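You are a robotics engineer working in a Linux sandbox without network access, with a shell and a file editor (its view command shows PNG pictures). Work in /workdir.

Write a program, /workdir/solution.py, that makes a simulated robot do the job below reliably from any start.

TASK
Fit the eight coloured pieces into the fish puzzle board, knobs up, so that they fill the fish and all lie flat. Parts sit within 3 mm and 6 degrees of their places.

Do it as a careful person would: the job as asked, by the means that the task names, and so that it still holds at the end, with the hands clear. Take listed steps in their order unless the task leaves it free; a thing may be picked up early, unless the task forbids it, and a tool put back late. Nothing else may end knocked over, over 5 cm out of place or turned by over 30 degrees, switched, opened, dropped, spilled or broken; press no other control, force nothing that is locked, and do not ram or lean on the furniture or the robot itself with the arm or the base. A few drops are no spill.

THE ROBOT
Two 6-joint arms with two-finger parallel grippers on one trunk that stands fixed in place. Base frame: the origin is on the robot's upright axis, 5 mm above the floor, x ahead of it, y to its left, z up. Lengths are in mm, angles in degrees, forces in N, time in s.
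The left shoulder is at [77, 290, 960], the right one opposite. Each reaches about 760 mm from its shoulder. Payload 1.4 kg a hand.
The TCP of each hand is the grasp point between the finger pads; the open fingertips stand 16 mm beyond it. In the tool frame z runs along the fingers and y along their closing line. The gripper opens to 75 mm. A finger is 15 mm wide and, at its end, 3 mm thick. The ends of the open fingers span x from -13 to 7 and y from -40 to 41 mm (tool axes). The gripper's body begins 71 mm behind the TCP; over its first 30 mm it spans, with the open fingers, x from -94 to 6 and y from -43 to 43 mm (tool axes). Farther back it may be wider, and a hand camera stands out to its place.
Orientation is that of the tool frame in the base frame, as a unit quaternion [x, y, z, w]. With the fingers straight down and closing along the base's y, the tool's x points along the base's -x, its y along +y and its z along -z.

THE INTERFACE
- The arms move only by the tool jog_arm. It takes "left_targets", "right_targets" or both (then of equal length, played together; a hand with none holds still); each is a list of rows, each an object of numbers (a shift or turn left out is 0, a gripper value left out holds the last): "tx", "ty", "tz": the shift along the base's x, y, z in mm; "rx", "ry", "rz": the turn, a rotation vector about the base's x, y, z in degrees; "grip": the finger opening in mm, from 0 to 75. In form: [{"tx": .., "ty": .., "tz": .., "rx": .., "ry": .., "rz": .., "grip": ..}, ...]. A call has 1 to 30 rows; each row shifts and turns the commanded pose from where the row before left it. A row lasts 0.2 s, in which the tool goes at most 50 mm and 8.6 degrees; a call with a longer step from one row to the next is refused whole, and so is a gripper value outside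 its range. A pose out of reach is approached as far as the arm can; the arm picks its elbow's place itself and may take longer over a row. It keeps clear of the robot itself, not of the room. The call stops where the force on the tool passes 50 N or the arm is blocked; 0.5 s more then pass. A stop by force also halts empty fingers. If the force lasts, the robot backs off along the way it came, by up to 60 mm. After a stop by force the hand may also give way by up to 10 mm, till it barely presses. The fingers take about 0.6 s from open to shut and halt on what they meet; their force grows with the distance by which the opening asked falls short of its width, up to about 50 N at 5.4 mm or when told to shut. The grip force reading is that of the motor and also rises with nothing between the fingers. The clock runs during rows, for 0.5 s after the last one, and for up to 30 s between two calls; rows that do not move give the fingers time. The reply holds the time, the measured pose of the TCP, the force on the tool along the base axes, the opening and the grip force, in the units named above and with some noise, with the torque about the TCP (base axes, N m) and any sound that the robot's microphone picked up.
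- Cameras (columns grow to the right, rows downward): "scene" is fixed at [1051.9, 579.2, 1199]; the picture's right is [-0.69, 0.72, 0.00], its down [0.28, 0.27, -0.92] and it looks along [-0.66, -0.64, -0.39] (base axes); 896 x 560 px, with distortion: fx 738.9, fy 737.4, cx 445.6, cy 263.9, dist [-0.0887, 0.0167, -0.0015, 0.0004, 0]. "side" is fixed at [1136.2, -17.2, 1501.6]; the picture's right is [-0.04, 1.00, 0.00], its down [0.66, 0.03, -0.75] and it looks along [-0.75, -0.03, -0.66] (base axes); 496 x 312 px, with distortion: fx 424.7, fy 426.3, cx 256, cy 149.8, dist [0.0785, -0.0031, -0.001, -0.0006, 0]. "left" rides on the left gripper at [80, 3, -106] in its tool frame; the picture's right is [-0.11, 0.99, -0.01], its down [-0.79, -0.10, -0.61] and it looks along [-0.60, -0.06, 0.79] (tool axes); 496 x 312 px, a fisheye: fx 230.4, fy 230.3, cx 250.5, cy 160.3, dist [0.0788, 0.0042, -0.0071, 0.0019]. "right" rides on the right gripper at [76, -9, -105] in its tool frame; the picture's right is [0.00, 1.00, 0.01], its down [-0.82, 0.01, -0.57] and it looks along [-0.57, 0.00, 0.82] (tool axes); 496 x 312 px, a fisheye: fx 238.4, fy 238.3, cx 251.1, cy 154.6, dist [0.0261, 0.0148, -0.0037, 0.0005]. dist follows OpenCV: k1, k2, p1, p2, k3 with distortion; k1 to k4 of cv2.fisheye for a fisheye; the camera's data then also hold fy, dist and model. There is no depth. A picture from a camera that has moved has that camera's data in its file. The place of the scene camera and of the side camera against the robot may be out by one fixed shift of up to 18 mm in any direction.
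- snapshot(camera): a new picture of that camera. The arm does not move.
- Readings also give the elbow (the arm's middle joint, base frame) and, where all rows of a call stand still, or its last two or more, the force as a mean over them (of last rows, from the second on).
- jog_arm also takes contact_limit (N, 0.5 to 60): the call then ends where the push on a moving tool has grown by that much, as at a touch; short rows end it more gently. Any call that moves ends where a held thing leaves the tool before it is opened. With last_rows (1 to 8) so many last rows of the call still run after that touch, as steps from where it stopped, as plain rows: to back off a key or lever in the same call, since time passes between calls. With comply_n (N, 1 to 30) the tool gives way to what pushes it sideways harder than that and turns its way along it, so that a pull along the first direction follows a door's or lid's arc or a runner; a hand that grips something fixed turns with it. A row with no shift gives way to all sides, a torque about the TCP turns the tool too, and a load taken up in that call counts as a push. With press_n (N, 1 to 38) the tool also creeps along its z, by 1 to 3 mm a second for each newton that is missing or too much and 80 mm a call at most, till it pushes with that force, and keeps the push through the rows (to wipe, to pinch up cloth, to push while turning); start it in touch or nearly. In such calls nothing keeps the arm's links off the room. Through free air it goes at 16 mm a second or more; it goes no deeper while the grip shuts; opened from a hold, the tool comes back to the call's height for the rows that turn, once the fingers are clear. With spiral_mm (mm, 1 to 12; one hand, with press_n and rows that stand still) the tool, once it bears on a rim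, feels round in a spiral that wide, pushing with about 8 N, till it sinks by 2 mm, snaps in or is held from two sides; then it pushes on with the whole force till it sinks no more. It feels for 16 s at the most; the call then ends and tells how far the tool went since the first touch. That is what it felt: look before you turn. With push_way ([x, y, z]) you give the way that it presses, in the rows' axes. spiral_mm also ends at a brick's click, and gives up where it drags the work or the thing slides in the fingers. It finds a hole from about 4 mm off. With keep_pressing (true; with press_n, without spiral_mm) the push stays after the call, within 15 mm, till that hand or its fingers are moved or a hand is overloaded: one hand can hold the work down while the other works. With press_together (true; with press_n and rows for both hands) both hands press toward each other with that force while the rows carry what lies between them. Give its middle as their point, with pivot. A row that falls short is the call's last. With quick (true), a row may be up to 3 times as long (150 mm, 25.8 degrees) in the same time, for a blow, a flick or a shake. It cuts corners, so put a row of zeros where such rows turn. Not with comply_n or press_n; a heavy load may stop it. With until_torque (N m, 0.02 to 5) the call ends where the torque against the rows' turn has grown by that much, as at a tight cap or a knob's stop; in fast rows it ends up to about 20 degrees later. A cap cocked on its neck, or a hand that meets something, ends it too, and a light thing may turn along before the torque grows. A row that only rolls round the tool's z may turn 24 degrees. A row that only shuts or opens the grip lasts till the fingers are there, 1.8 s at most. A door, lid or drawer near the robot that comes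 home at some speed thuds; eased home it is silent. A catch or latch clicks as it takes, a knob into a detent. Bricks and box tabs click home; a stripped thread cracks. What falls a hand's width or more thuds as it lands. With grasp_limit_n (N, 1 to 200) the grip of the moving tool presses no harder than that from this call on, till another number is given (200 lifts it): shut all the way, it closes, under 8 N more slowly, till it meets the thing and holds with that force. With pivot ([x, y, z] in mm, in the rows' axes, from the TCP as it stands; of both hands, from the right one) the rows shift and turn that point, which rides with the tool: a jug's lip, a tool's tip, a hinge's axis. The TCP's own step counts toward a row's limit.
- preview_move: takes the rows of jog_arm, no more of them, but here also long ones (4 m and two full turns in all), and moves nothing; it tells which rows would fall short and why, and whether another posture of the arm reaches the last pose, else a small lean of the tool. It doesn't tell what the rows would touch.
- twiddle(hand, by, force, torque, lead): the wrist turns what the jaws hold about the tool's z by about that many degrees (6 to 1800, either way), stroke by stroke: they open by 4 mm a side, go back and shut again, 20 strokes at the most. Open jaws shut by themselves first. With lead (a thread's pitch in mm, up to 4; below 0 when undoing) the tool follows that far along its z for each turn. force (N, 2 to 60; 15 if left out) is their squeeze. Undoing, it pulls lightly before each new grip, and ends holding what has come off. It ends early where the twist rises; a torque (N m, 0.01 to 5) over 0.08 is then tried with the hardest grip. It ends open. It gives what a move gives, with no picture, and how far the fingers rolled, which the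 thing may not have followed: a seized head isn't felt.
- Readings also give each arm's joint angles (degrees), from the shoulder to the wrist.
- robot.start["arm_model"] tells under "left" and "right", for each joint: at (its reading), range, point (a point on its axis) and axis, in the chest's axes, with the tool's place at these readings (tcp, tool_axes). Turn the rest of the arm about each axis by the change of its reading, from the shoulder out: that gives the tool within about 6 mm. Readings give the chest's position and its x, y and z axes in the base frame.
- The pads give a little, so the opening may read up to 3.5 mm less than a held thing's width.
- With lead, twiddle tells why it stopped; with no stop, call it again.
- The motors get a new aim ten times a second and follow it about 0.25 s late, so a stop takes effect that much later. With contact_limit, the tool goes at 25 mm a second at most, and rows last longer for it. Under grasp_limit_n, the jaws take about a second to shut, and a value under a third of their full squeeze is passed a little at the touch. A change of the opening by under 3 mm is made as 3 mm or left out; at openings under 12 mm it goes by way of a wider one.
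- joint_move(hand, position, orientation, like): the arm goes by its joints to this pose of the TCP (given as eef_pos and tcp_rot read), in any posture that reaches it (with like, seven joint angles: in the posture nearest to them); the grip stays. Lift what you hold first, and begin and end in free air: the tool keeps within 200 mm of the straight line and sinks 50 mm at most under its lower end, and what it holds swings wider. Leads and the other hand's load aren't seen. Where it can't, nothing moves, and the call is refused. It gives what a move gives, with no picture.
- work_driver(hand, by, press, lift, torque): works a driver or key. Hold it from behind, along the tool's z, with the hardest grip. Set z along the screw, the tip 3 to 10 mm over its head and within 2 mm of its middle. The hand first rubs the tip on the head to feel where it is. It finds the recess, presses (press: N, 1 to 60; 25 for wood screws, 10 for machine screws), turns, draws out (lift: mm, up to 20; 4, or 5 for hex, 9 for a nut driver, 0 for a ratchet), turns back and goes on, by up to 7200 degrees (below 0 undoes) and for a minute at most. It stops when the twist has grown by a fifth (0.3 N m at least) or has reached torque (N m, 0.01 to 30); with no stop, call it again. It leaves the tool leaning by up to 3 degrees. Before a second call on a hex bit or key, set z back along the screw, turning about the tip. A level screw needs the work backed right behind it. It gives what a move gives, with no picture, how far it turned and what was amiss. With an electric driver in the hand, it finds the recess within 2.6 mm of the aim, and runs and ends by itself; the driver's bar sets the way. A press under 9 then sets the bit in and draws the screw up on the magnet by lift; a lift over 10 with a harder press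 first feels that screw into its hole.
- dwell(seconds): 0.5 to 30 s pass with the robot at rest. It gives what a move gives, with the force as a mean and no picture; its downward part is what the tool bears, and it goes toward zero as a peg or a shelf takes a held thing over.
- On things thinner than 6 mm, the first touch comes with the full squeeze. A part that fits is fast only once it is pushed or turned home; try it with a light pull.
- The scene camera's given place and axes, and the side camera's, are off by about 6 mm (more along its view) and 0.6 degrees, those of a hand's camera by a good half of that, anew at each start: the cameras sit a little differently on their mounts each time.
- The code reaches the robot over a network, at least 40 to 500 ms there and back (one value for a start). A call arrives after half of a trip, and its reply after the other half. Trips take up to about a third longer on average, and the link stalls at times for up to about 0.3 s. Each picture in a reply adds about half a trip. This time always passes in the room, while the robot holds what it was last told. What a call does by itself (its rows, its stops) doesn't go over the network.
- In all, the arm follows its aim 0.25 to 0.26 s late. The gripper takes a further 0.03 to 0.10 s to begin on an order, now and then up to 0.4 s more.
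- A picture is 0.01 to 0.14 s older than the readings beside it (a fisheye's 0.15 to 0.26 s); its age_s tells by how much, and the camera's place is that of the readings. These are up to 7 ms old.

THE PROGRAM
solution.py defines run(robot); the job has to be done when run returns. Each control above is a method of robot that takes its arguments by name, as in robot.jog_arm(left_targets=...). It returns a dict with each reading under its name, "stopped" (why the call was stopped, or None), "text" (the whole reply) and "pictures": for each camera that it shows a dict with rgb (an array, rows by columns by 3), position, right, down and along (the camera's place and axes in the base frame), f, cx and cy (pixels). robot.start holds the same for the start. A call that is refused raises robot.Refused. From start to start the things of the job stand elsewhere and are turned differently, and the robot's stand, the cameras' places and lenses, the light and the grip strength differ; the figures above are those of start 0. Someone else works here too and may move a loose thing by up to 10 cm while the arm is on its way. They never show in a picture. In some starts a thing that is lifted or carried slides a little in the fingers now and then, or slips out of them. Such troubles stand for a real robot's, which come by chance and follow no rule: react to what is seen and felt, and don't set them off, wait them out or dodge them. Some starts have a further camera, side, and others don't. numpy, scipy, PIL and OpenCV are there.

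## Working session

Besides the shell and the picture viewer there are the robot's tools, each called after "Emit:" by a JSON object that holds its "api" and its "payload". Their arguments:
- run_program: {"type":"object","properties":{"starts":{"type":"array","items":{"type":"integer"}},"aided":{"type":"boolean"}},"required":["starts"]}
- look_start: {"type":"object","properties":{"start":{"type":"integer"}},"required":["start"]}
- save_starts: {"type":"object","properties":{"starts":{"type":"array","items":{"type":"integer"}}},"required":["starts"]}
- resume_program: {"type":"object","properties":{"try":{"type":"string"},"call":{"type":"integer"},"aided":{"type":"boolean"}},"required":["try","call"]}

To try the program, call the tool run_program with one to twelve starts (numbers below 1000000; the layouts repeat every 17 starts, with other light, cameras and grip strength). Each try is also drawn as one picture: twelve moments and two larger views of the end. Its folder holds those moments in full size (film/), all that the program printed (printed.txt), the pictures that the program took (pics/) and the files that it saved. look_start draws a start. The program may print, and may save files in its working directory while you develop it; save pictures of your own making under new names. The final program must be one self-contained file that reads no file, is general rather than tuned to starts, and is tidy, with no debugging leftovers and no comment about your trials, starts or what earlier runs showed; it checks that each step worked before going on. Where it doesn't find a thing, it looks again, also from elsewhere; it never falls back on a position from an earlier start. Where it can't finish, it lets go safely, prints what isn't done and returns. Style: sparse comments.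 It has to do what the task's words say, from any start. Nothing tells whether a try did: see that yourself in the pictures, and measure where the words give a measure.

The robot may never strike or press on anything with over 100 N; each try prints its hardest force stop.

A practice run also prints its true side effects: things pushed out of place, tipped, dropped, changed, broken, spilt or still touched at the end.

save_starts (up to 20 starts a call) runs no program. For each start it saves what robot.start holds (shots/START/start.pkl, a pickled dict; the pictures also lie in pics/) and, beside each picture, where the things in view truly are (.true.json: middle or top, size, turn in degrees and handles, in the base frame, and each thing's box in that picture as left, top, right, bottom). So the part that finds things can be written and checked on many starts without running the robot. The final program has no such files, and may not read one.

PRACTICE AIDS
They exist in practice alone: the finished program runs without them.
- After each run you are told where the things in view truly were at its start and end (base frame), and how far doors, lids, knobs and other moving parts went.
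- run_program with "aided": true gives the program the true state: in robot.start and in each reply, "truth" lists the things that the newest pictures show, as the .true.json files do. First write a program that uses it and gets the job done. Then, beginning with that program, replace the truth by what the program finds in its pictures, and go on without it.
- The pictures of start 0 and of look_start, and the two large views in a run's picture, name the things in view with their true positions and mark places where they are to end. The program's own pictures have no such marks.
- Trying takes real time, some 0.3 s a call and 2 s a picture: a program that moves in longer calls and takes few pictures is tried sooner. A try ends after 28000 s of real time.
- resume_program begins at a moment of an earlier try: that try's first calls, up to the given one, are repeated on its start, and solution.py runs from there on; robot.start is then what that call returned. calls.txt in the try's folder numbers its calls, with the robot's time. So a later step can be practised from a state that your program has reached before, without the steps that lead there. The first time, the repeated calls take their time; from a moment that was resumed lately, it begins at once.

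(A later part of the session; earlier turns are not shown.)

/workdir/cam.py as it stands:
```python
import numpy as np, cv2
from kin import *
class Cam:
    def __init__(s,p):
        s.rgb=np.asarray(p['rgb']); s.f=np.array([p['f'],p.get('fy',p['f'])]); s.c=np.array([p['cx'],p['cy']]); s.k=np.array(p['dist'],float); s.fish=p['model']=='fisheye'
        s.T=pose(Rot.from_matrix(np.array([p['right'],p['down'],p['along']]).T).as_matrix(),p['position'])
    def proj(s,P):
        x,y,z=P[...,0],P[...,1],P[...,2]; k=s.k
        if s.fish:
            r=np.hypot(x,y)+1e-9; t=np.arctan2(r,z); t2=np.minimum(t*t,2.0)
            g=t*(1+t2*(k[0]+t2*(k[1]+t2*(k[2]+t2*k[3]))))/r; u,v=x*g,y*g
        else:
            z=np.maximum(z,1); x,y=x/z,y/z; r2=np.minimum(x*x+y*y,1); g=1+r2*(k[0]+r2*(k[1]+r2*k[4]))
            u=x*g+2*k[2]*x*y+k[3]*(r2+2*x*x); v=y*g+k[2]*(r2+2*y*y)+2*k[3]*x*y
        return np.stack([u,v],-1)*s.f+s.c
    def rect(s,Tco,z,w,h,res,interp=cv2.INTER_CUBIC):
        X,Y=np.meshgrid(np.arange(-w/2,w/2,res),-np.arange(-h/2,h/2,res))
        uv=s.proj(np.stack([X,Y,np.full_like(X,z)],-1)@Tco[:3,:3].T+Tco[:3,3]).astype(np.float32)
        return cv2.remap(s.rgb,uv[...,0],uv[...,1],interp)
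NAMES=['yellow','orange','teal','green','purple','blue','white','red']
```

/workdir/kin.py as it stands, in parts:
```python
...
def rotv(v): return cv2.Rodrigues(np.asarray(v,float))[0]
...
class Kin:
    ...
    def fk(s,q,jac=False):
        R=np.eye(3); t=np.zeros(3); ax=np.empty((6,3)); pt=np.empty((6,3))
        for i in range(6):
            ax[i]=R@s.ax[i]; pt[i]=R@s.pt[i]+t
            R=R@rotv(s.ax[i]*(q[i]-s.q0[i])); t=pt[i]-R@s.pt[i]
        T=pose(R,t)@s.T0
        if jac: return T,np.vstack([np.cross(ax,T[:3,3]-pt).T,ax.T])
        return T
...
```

View /workdir/start0/pics/000_scene.png

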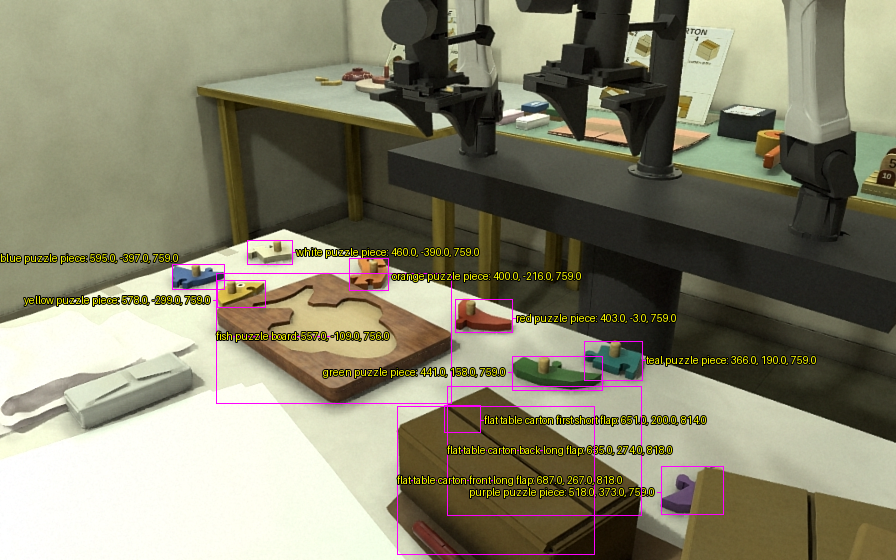

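View /workdir/my/scenes0.png

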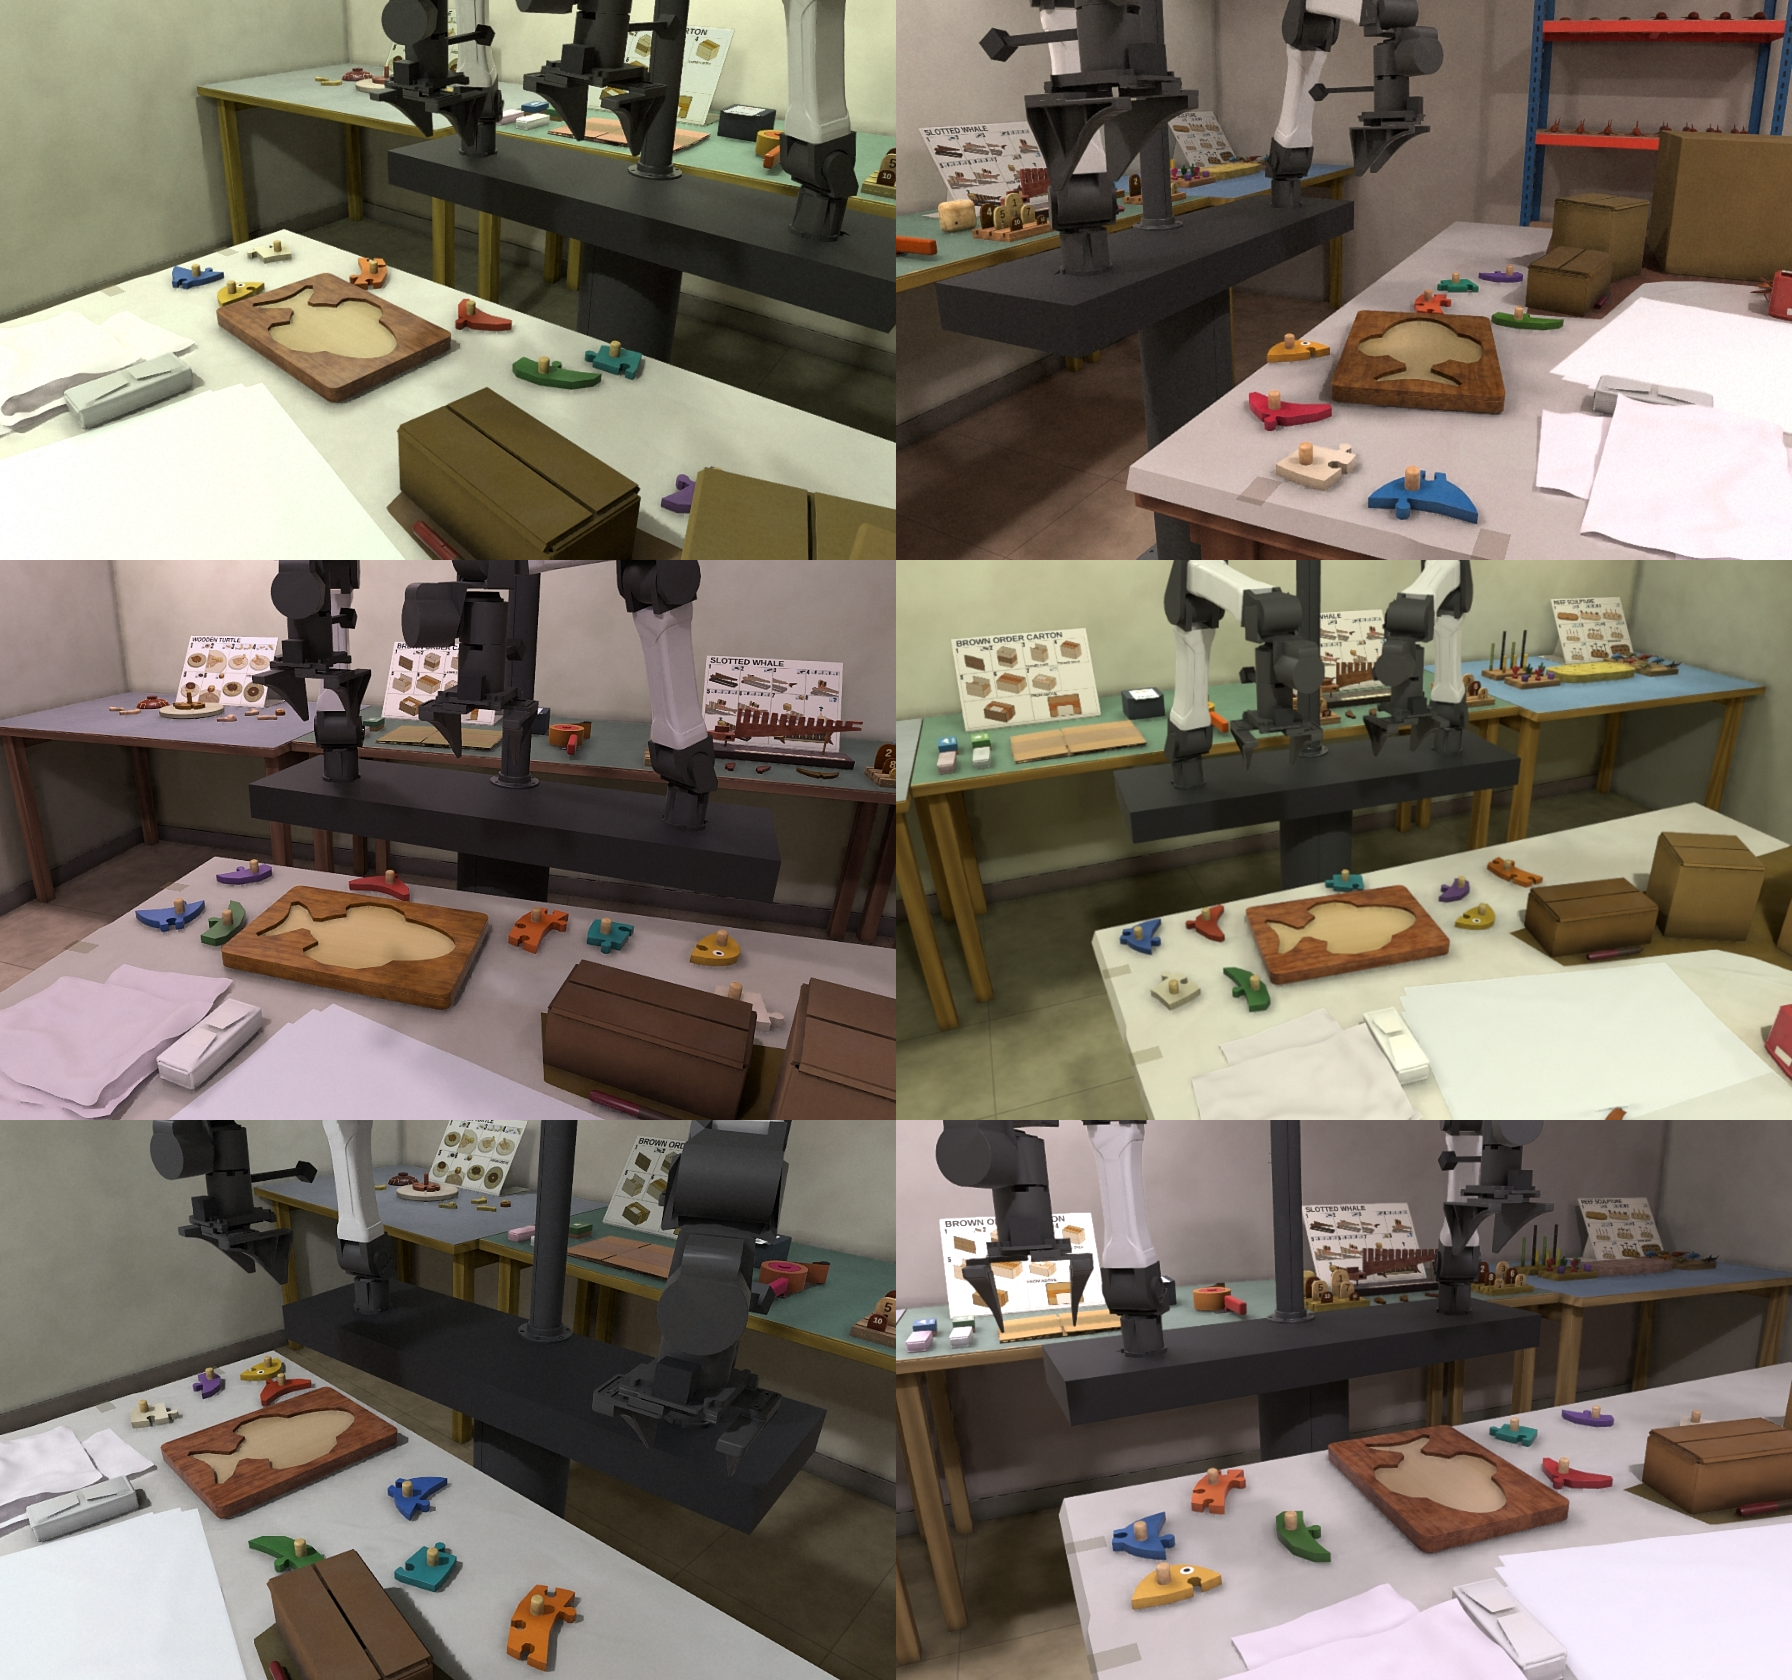

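View /workdir/my/hands0.png

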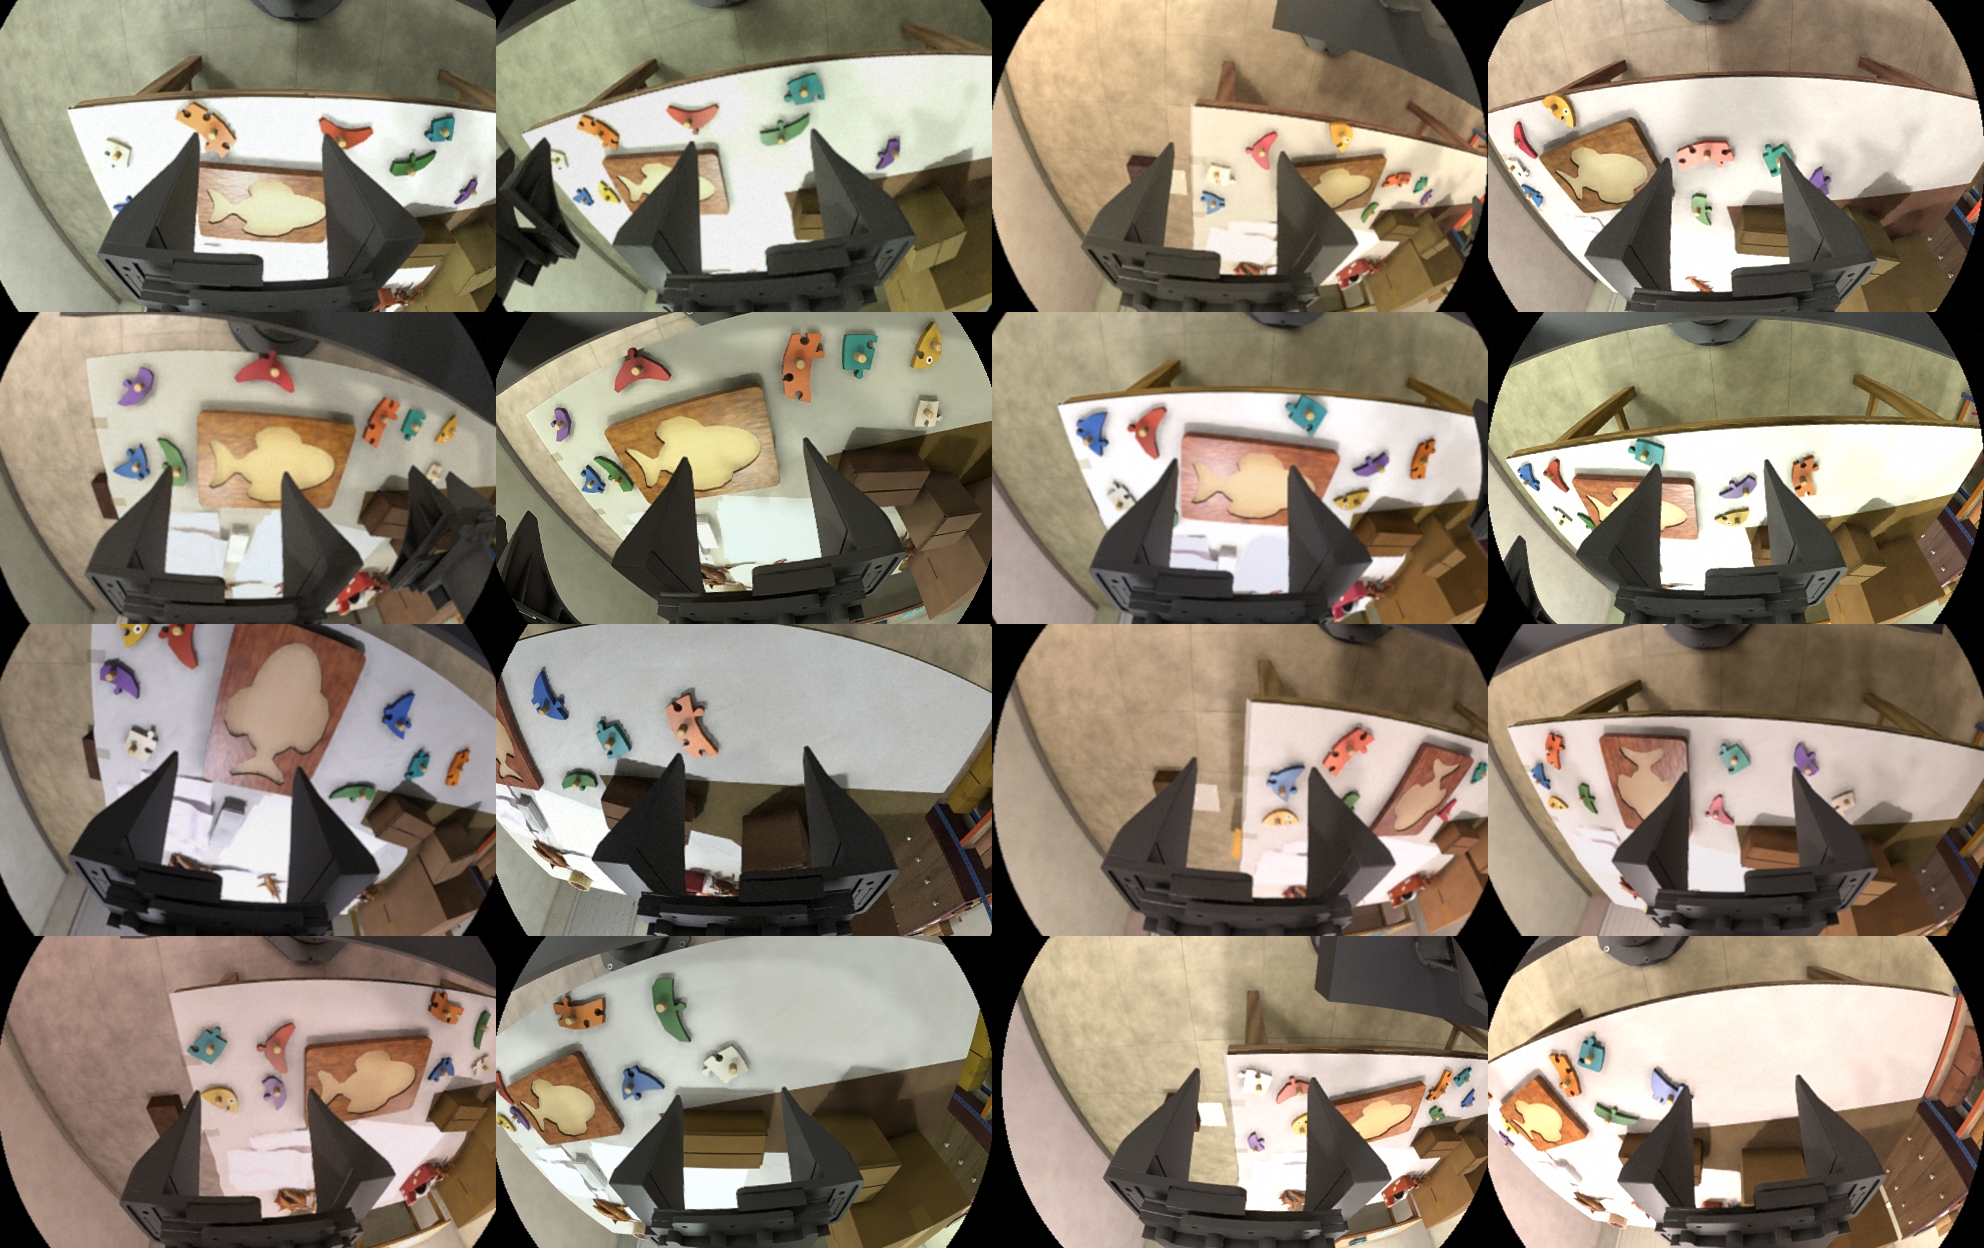

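```bash
cd /workdir && cat kfit.py && python -c "
import pickle,numpy as np,cv2
M,x,placed=pickle.load(open('asm.pkl','rb'))
for k,v in M.items(): print(k,{a:(b.shape if hasattr(b,'shape') and b.ndim>1 else b) for a,b in v.items()})
im=np.full((1000,1450,3),255,np.uint8)
def P(p): return np.round((np.asarray(p)*[1,-1]*5+[725,500])*16).astype(np.int32)
for k in ('board','recess'): 
    cv2.polylines(im,[P(M[k]['poly'])],True,(0,0,0),1,cv2.LINE_AA,4)
    for p in M[k]['poly']: cv2.circle(im,tuple(P(p)),30,(0,0,0),-1,cv2.LINE_AA,4)
for i,(k,v) in enumerate(placed.items()):
    c=[(0,160,200),(0,100,255),(160,160,0),(0,160,0),(160,0,160),(255,0,0),(120,120,120),(0,0,255)][i]
    cv2.polylines(im,[P(v)],True,c,1,cv2.LINE_AA,4)
    for p in v: cv2.circle(im,tuple(P(p)),30,c,-1,cv2.LINE_AA,4)
cv2.imwrite('my/model.png',im)
st,log=pickle.load(open('runs/010_start8/log.pkl','rb'))
pics=[l for l in log if l['kind']=='pic']
print([(p['tag'],p['w']) for p in pics])
ims=[np.asarray(p['pic']['rgb']) for p in pics]
while len(ims)%4: ims.append(ims[0]*0)
cv2.imwrite('my/b.png',np.vstack([np.hstack(ims[i:i+4]) for i in range(0,len(ims),4)])[...,::-1])
"
```

```text
from ba_lib import *
from scipy.optimize import least_squares
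np.set_printoptions(linewidth=200,suppress=True,precision=2)
M,views,OB=pickle.load(open('ba2.pkl','rb'))
def grav(k,q):
    R=np.eye(3); t=np.zeros(3); ax=[];pt=[]
    for i in range(6):
        ax.append(R@k.ax[i]); pt.append(R@k.pt[i]+t); R=R@rotv(k.ax[i]*(q[i]-k.q0[i])); t=pt[i]-R@k.pt[i]
    T=pose(R,t)@k.T0
    ms=[(1,1.47,(pt[1]+pt[2])/2),(2,.98,(pt[2]+pt[3])/2),(3,.47,(pt[3]+pt[4])/2),(4,.4,pt[5]),(5,.7,ap(T,np.array([-44.,0,-90])))]
    return np.array([sum(np.cross(c-pt[i],[0,0,-9.81e-3*m])@ax[i] for j,m,c in ms if j>=i) for i in range(6)])
for run in sorted({v['run'] for v in views}):
    st,log=pickle.load(open(f'runs/{run}/log.pkl','rb'))
    for h in('left','right'):
        k=Kin(st,h); V=[v for v in views if v['run']==run and v['hand']==h and v['score']>.8]
        Q=[]
        for v in V:
            F,J=k.fk(v['q'],True); J=J[:3]; Q.append(v['q']+J.T@np.linalg.solve(J@J.T+100*np.eye(3)*30,v['Tt'][:3,3]-F[:3,3]))
        G=np.array([grav(k,q) for q in Q]); S=np.array([np.clip(np.degrees(v['qc']-q)/[.25,1.4,.5,.45,.5,.5]+[0,0,1,-1,0,0],-1,1) for v,q in zip(V,Q)])
        X=inv(V[0]['Tt'])@V[0]['cam'].T
        def res(x,mode,pr=True):
            out=[]
            for v,q,g,s in zip(V,Q,G,S):
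                dq=x[:6]+(mode>0)*x[12:18]*g+(mode==2)*x[18:24]*s+(mode==3)*x[18:24]*np.tanh(g*20)+(mode==4)*x[18:24]*(q-np.mean(Q,0))
                T=k.fk(q+np.radians(dq))@X@pose(rotv(np.radians(x[9:12])),x[6:9]); Tm=inv(v['T']); Tm[:3,3]=Tm[:3,3]*v['sc']*(1+x[27]/500)+[0,0,v['z0']]+x[24:27]
                out.append(np.r_[Tm[:3,3]-T[:3,3],np.degrees(logr(Tm[:3,:3]@T[:3,:3].T))*3])
            return np.r_[np.ravel(out),x*np.r_[[.1]*9,[1]*3,[.2]*12,[.5]*4]] if pr else np.array(out)/[1,1,1,3,3,3]
        print(run,h,len(V))
        for mode in(0,1,2,3):
            x=least_squares(res,np.zeros(28),args=(mode,),loss='soft_l1').x; r=res(x,mode,False)
            print('  ',mode,r.std(0),*( (x[:6],x[6:12],x[13:18],x[18:24]) if mode in(2,3) and run[-2:] in('13','47') else ()))
yellow {'poly': (29, 2), 'z0': 0.0, 'z1': np.float64(10.584689225274088), 'knob': array([ 0.14003051, -2.31231144])}
orange {'poly': (53, 2), 'z0': 0.0, 'z1': np.float64(10.584689225274088), 'knob': array([-0.38628578,  0.77432173])}
teal {'poly': (30, 2), 'z0': 0.0, 'z1': np.float64(10.584689225274088), 'knob': array([ 0.12344549, -0.13168373])}
green {'poly': (23, 2), 'z0': 0.0, 'z1': np.float64(10.584689225274088), 'knob': array([-1.41286705,  0.29173575])}
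purple {'poly': (22, 2), 'z0': 0.0, 'z1': np.float64(10.584689225274088), 'knob': array([-1.77702215, -0.8180679 ])}
blue {'poly': (38, 2), 'z0': 0.0, 'z1': np.float64(10.584689225274088), 'knob': array([ 0.24991385, -0.53450973])}
white {'poly': (31, 2), 'z0': 0.0, 'z1': np.float64(10.584689225274088), 'knob': array([-0.26379118, -0.19678222])}
red {'poly': (21, 2), 'z0': 0.0, 'z1': np.float64(10.584689225274088), 'knob': array([0.46006837, 1.20299343])}
recess {'poly': (63, 2), 'z0': np.float64(16.011223219157426), 'z1': np.float64(21.46658156444154)}
board {'poly': (16, 2), 'z0': 0.0, 'z1': np.float64(21.46658156444154)}
[('side', 75.0), (('free', -15), 14.0), (('touch', -15), 14.0), (('free', 0), 14.0), (('touch', 0), 14.0), (('free', 20), 14.0), (('touch', 20), 14.0), (('free', 35), 14.0), (('touch', 35), 14.0), (('w', 30), 30.0), (('w', 75), 74.8), (('w', 0), 0.0), (('w', 20), 20.0)]
```

View /workdir/my/model.png

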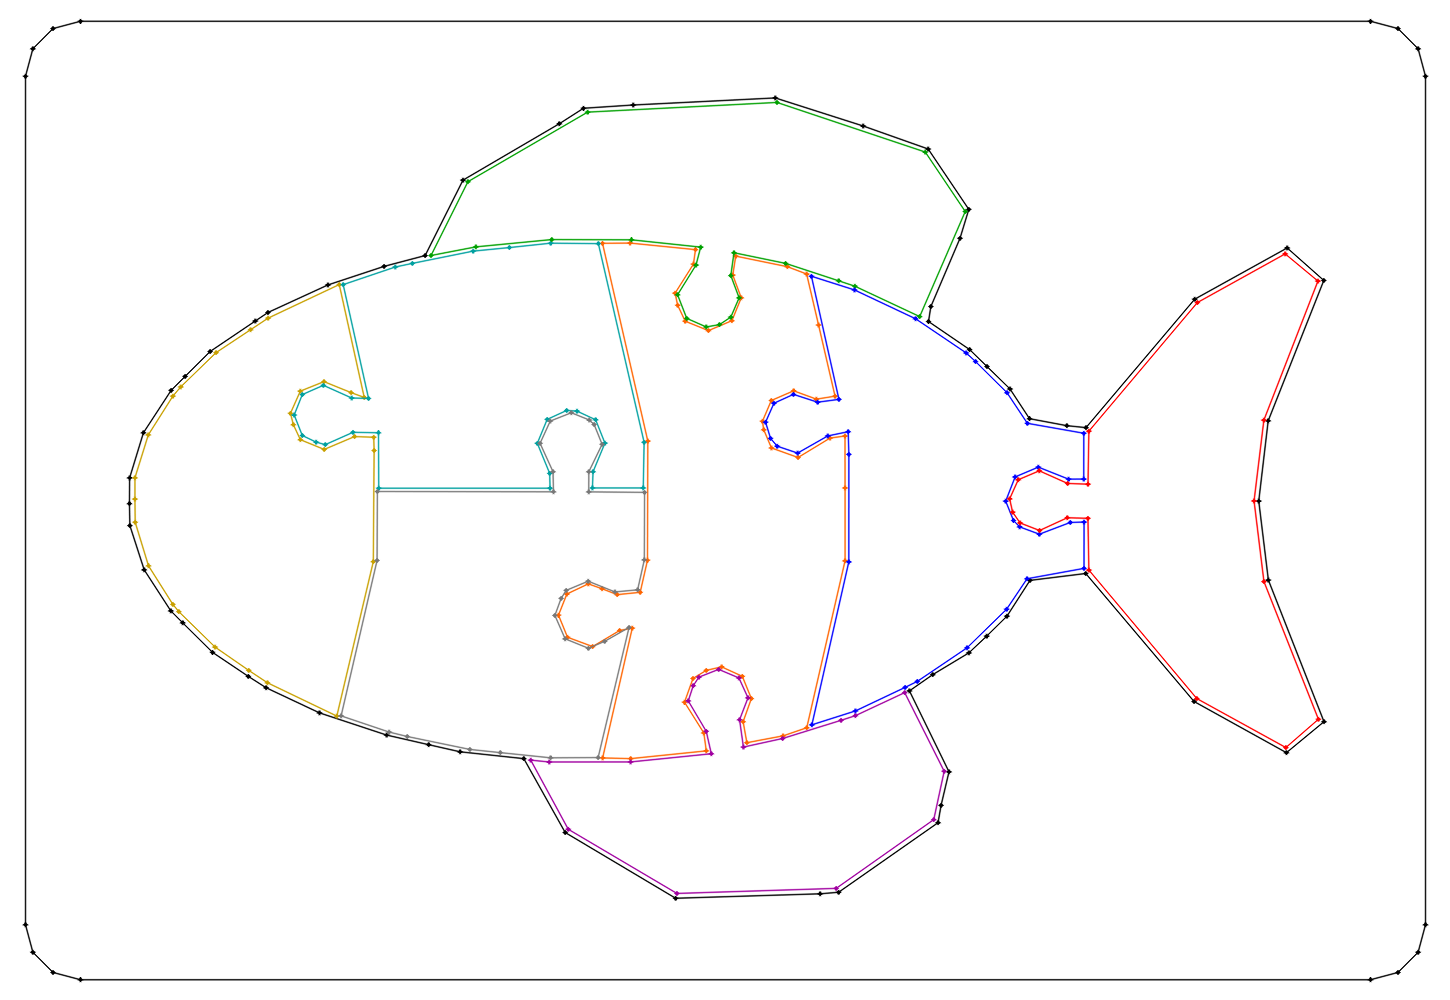

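View /workdir/my/b.png

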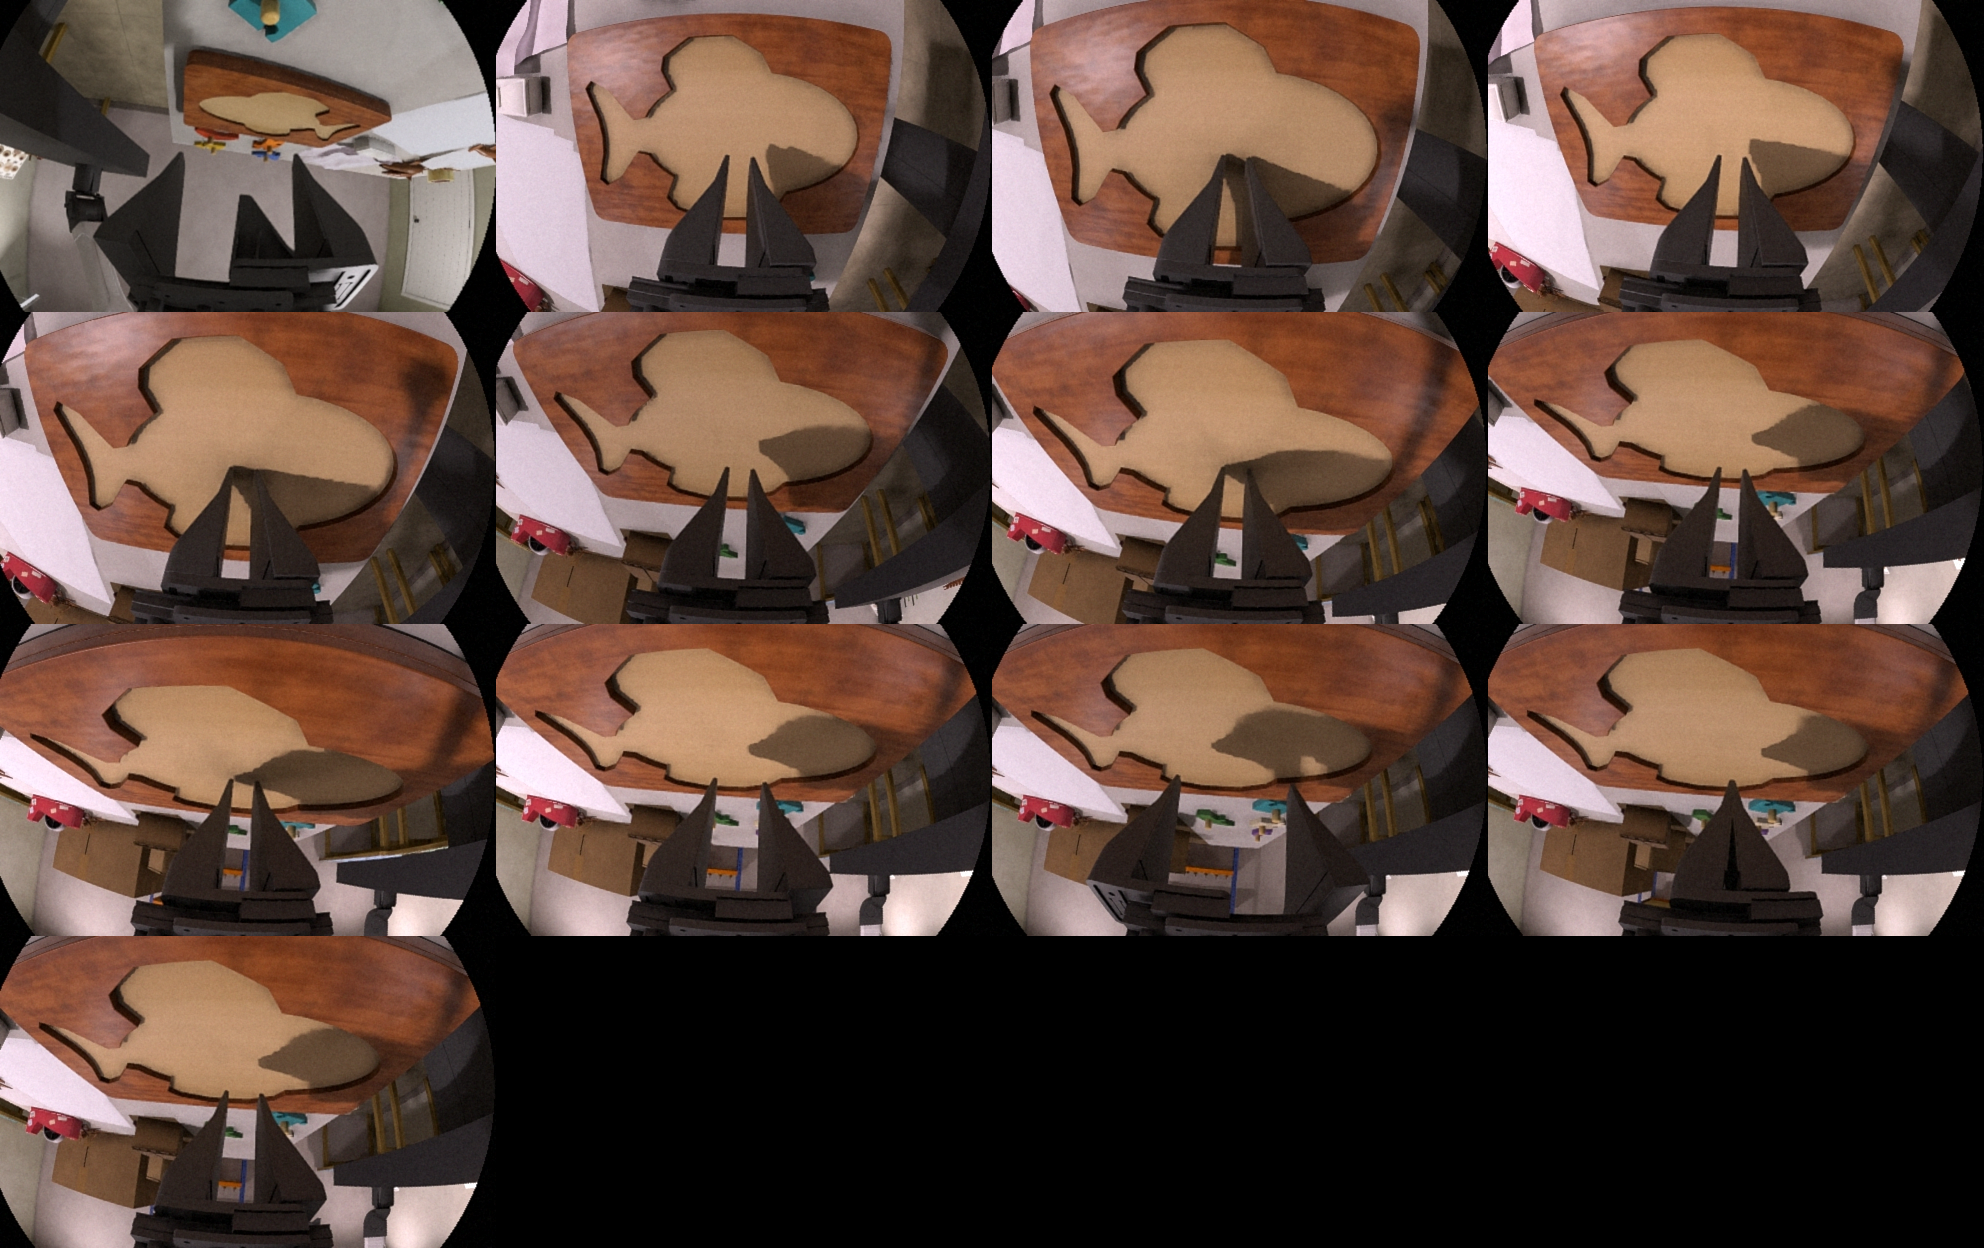

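```bash
cd /workdir && rm -f ba0.pkl ba1.pkl && grep -n -i "contr\|bias\|lum" ba.py ba_asm.py | cut -c1-260; python -c "
import pickle,numpy as np
np.set_printoptions(suppress=True,precision=2,linewidth=200)
from kin import *
st=pickle.load(open('shots/0/start.pkl','rb'))
print(st.keys()); print({k:v for k,v in st['pictures']['left'].items() if k!='rgb'})
for h in ('left','right'):
    k=Kin(st,h)
    q=np.zeros(6);R=np.eye(3); t=np.zeros(3)
    for i in range(6):
        a=R@k.ax[i]; p=R@k.pt[i]+t; print(a,p,np.degrees(k.lim[i]))
        R=R@rotv(k.ax[i]*(q[i]-k.q0[i])); t=p-R@k.pt[i]
    print(k.fk(q))
print(st['arm_model']['left'])
for i in range(0,34,3):
    st=pickle.load(open(f'shots/{i}/start.pkl','rb')); print(i,st['left_eef_pos'],st['left_tcp_rot'],st['right_eef_pos'],st['right_tcp_rot'],st['chest position'])
"; cat runs/010_start8/calls.txt | head -5
```

```text
ba.py:4:bias={}
ba.py:21:            ct=(((a-b)/(a+b+1))*(a-b)**2).sum(1)/(((a-b)**2).sum(1)+1); bk=(v['run'],v['hand']); d=d-bias.get(bk,0)*ct
ba.py:42:        if isinstance(k,tuple) and len(k)==2: bias[k]=bias.get(k,0)+x[off[k]]
ba.py:47:print({k:round(b,2) for k,b in bias.items()})
dict_keys(['stopped', 'text', 'clock', 'left_eef_pos', 'left_tcp_rot', 'left_force', 'left_torque', 'left_grip_width', 'left_finger_force', 'left_joint angles', 'left_elbow', 'right_eef_pos', 'right_tcp_rot', 'right_force', 'right_torque', 'right_grip_width', 'right_finger_force', 'right_joint angles', 'right_elbow', 'chest position', 'chest axes', 'pictures', 'arm_model'])
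{'position': array([ 227.3,  128.5, 1104.2]), 'right': array([0.12, 0.99, 0.  ]), 'down': array([ 0.79, -0.1 ,  0.6 ]), 'along': array([ 0.6 , -0.07, -0.8 ]), 'f': 230.4, 'cx': 250.5, 'cy': 160.3, 'fy': 230.3, 'dist': array([ 0.08,  0.  , -0.01,  0.  ]), 'model': 'fisheye', 'age_s': 0.209}
[ 0.  0. -1.] [ 60.08 300.02 919.2 ] [-148.  173.]
[-0.  1.  0.] [ 80.04 299.98 960.1 ] [-88. 118.]
[-0.  1.  0.] [  80.08  300.05 1224.09] [  2. 175.]
[-0.  1.  0.] [  20.03  300.02 1469.07] [-88.  88.]
[-1. -0. -0.] [ -19.47  299.97 1543.05] [  2. 178.]
[-0.  1.  0.] [  20.02  264.67 1543.04] [-118.  118.]
[[   1.     -0.      0.     64.07]
 [   0.     -0.     -1.    133.72]
 [   0.      1.     -0.   1543.05]
 [   0.      0.      0.      1.  ]]
[0. 0. 1.] [  60.32 -299.98  919.2 ] [-148.  173.]
[-0.  1.  0.] [  80.34 -299.94  960.1 ] [-88. 118.]
[-0.  1. -0.] [  80.34 -299.94 1224.09] [  2. 175.]
[-0.  1. -0.] [  20.32 -299.96 1469.08] [-88.  88.]
[ 1.  0. -0.] [ -19.21 -299.99 1543.09] [  2. 178.]
[-0.  1. -0.] [  20.34 -264.67 1543.15] [-118.  118.]
[[   1.     -0.     -0.     64.31]
 [   0.      0.      1.   -133.69]
 [  -0.     -1.      0.   1543.07]
 [   0.      0.      0.      1.  ]]
{'at': [30.92, 15.32, 0.0, 82.97, 81.59, 89.37, 30.3], 'range': [[-148.0, 173.0], [-88.0, 118.0], [0.0, 0.0], [2.0, 175.0], [-88.0, 88.0], [2.0, 178.0], [-118.0, 118.0]], 'point': [[60.0, 300.0, -40.9], [77.1, 289.7, 0.0], [77.1, 289.7, 0.0], [137.0, 253.9, 254.6], [352.4, 124.9, 278.7], [386.4, 104.5, 204.8], [352.4, 124.4, 169.4]], 'axis': [[0.0, 0.0, -1.0], [0.5138, 0.8579, 0.0], [0.0, 0.0, 0.0], [0.5138, 0.8579, 0.0], [0.5138, 0.8579, 0.0], [0.8579, -0.5138, 0.0021], [0.0038, 0.0106, 0.9999]], 'slides': [False, False, False, False, False, False, False], 'tcp': [307.9, 123.5, 38.6], 'tool_axes':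 [[-0.9999, 0.0108, 0.0037], [0.0108, 0.9999, -0.0106], [-0.0038, -0.0106, -0.9999]]}
0 [307.8, 123.5, 998.6] [0.005, 1.0, -0.005, -0.002] [302.3, -135.5, 964.6] [-0.005, 1.0, 0.005, -0.003] [0.2, -0.0, 960.1]
3 [264.3, 57.3, 962.9] [0.007, 1.0, -0.006, -0.003] [332.5, -214.4, 989.8] [-0.004, 1.0, -0.005, 0.001] [-0.2, -0.0, 959.7]
6 [299.8, 397.1, 971.1] [-0.005, 1.0, 0.0, -0.008] [279.1, -277.7, 1019.3] [-0.002, 1.0, 0.006, -0.002] [-0.1, -0.0, 960.0]
9 [304.9, 385.5, 969.0] [-0.005, 1.0, 0.002, -0.01] [283.3, -278.5, 1029.6] [-0.003, 1.0, -0.006, 0.003] [0.0, 0.1, 960.0]
12 [270.6, -7.0, 970.6] [0.007, 1.0, -0.004, 0.0] [262.5, -296.7, 966.2] [-0.001, 1.0, -0.006, -0.003] [-0.1, 0.0, 960.0]
15 [266.6, 63.2, 1011.6] [0.006, 1.0, 0.002, 0.006] [274.8, -187.3, 1019.0] [-0.004, 1.0, 0.004, -0.004] [0.0, -0.1, 960.0]
18 [276.0, 440.9, 1003.1] [-0.004, 1.0, 0.002, -0.004] [246.2, -482.2, 971.5] [0.005, 1.0, -0.004, -0.003] [0.1, -0.1, 960.1]
21 [272.8, 11.0, 969.2] [0.007, 1.0, 0.001, 0.005] [287.1, -270.4, 966.9] [-0.001, 1.0, 0.005, -0.001] [0.1, -0.0, 959.9]
24 [310.2, 370.2, 957.6] [-0.004, 1.0, 0.004, -0.009] [255.7, -298.6, 1001.3] [-0.006, 1.0, 0.005, 0.0] [0.0, -0.2, 960.1]
27 [306.6, 126.3, 1001.1] [0.005, 1.0, -0.004, -0.004] [265.2, -465.2, 965.3] [0.007, 1.0, -0.004, 0.0] [0.1, -0.1, 960.1]
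30 [296.9, 150.5, 973.4] [0.003, 1.0, -0.004, -0.004] [313.9, -104.0, 974.3] [-0.007, 1.0, 0.005, -0.003] [0.0, 0.0, 959.9]
33 [269.4, 40.5, 973.0] [0.007, 1.0, 0.0, 0.004] [291.9, -264.8, 1023.3] [-0.001, 1.0, 0.006, -0.002] [-0.1, -0.0, 959.9]
1 4.6 s jog_arm
2 7.3 s jog_arm
3 8.9 s jog_arm
4 9.2 s snapshot
5 11.0 s jog_arm
```

```bash
cd /workdir && python -c "
import pickle,numpy as np,cv2
from cam import *
st,log=pickle.load(open('runs/010_start8/log.pkl','rb'))
pics=[l for l in log if l['kind']=='pic']
ims=[]
for i in (1,3,10,11):
    p=pics[i]; c=Cam(p['pic']); im=c.rgb[135:225,165:325]
    im=(255*(im/255.)**.6).astype(np.uint8)
    ims.append(cv2.resize(im,None,fx=6,fy=6,interpolation=cv2.INTER_CUBIC))
cv2.imwrite('my/b.png',np.vstack([np.hstack(ims[i:i+2]) for i in range(0,len(ims),2)])[...,::-1])
"
```

```text
(no output)
```

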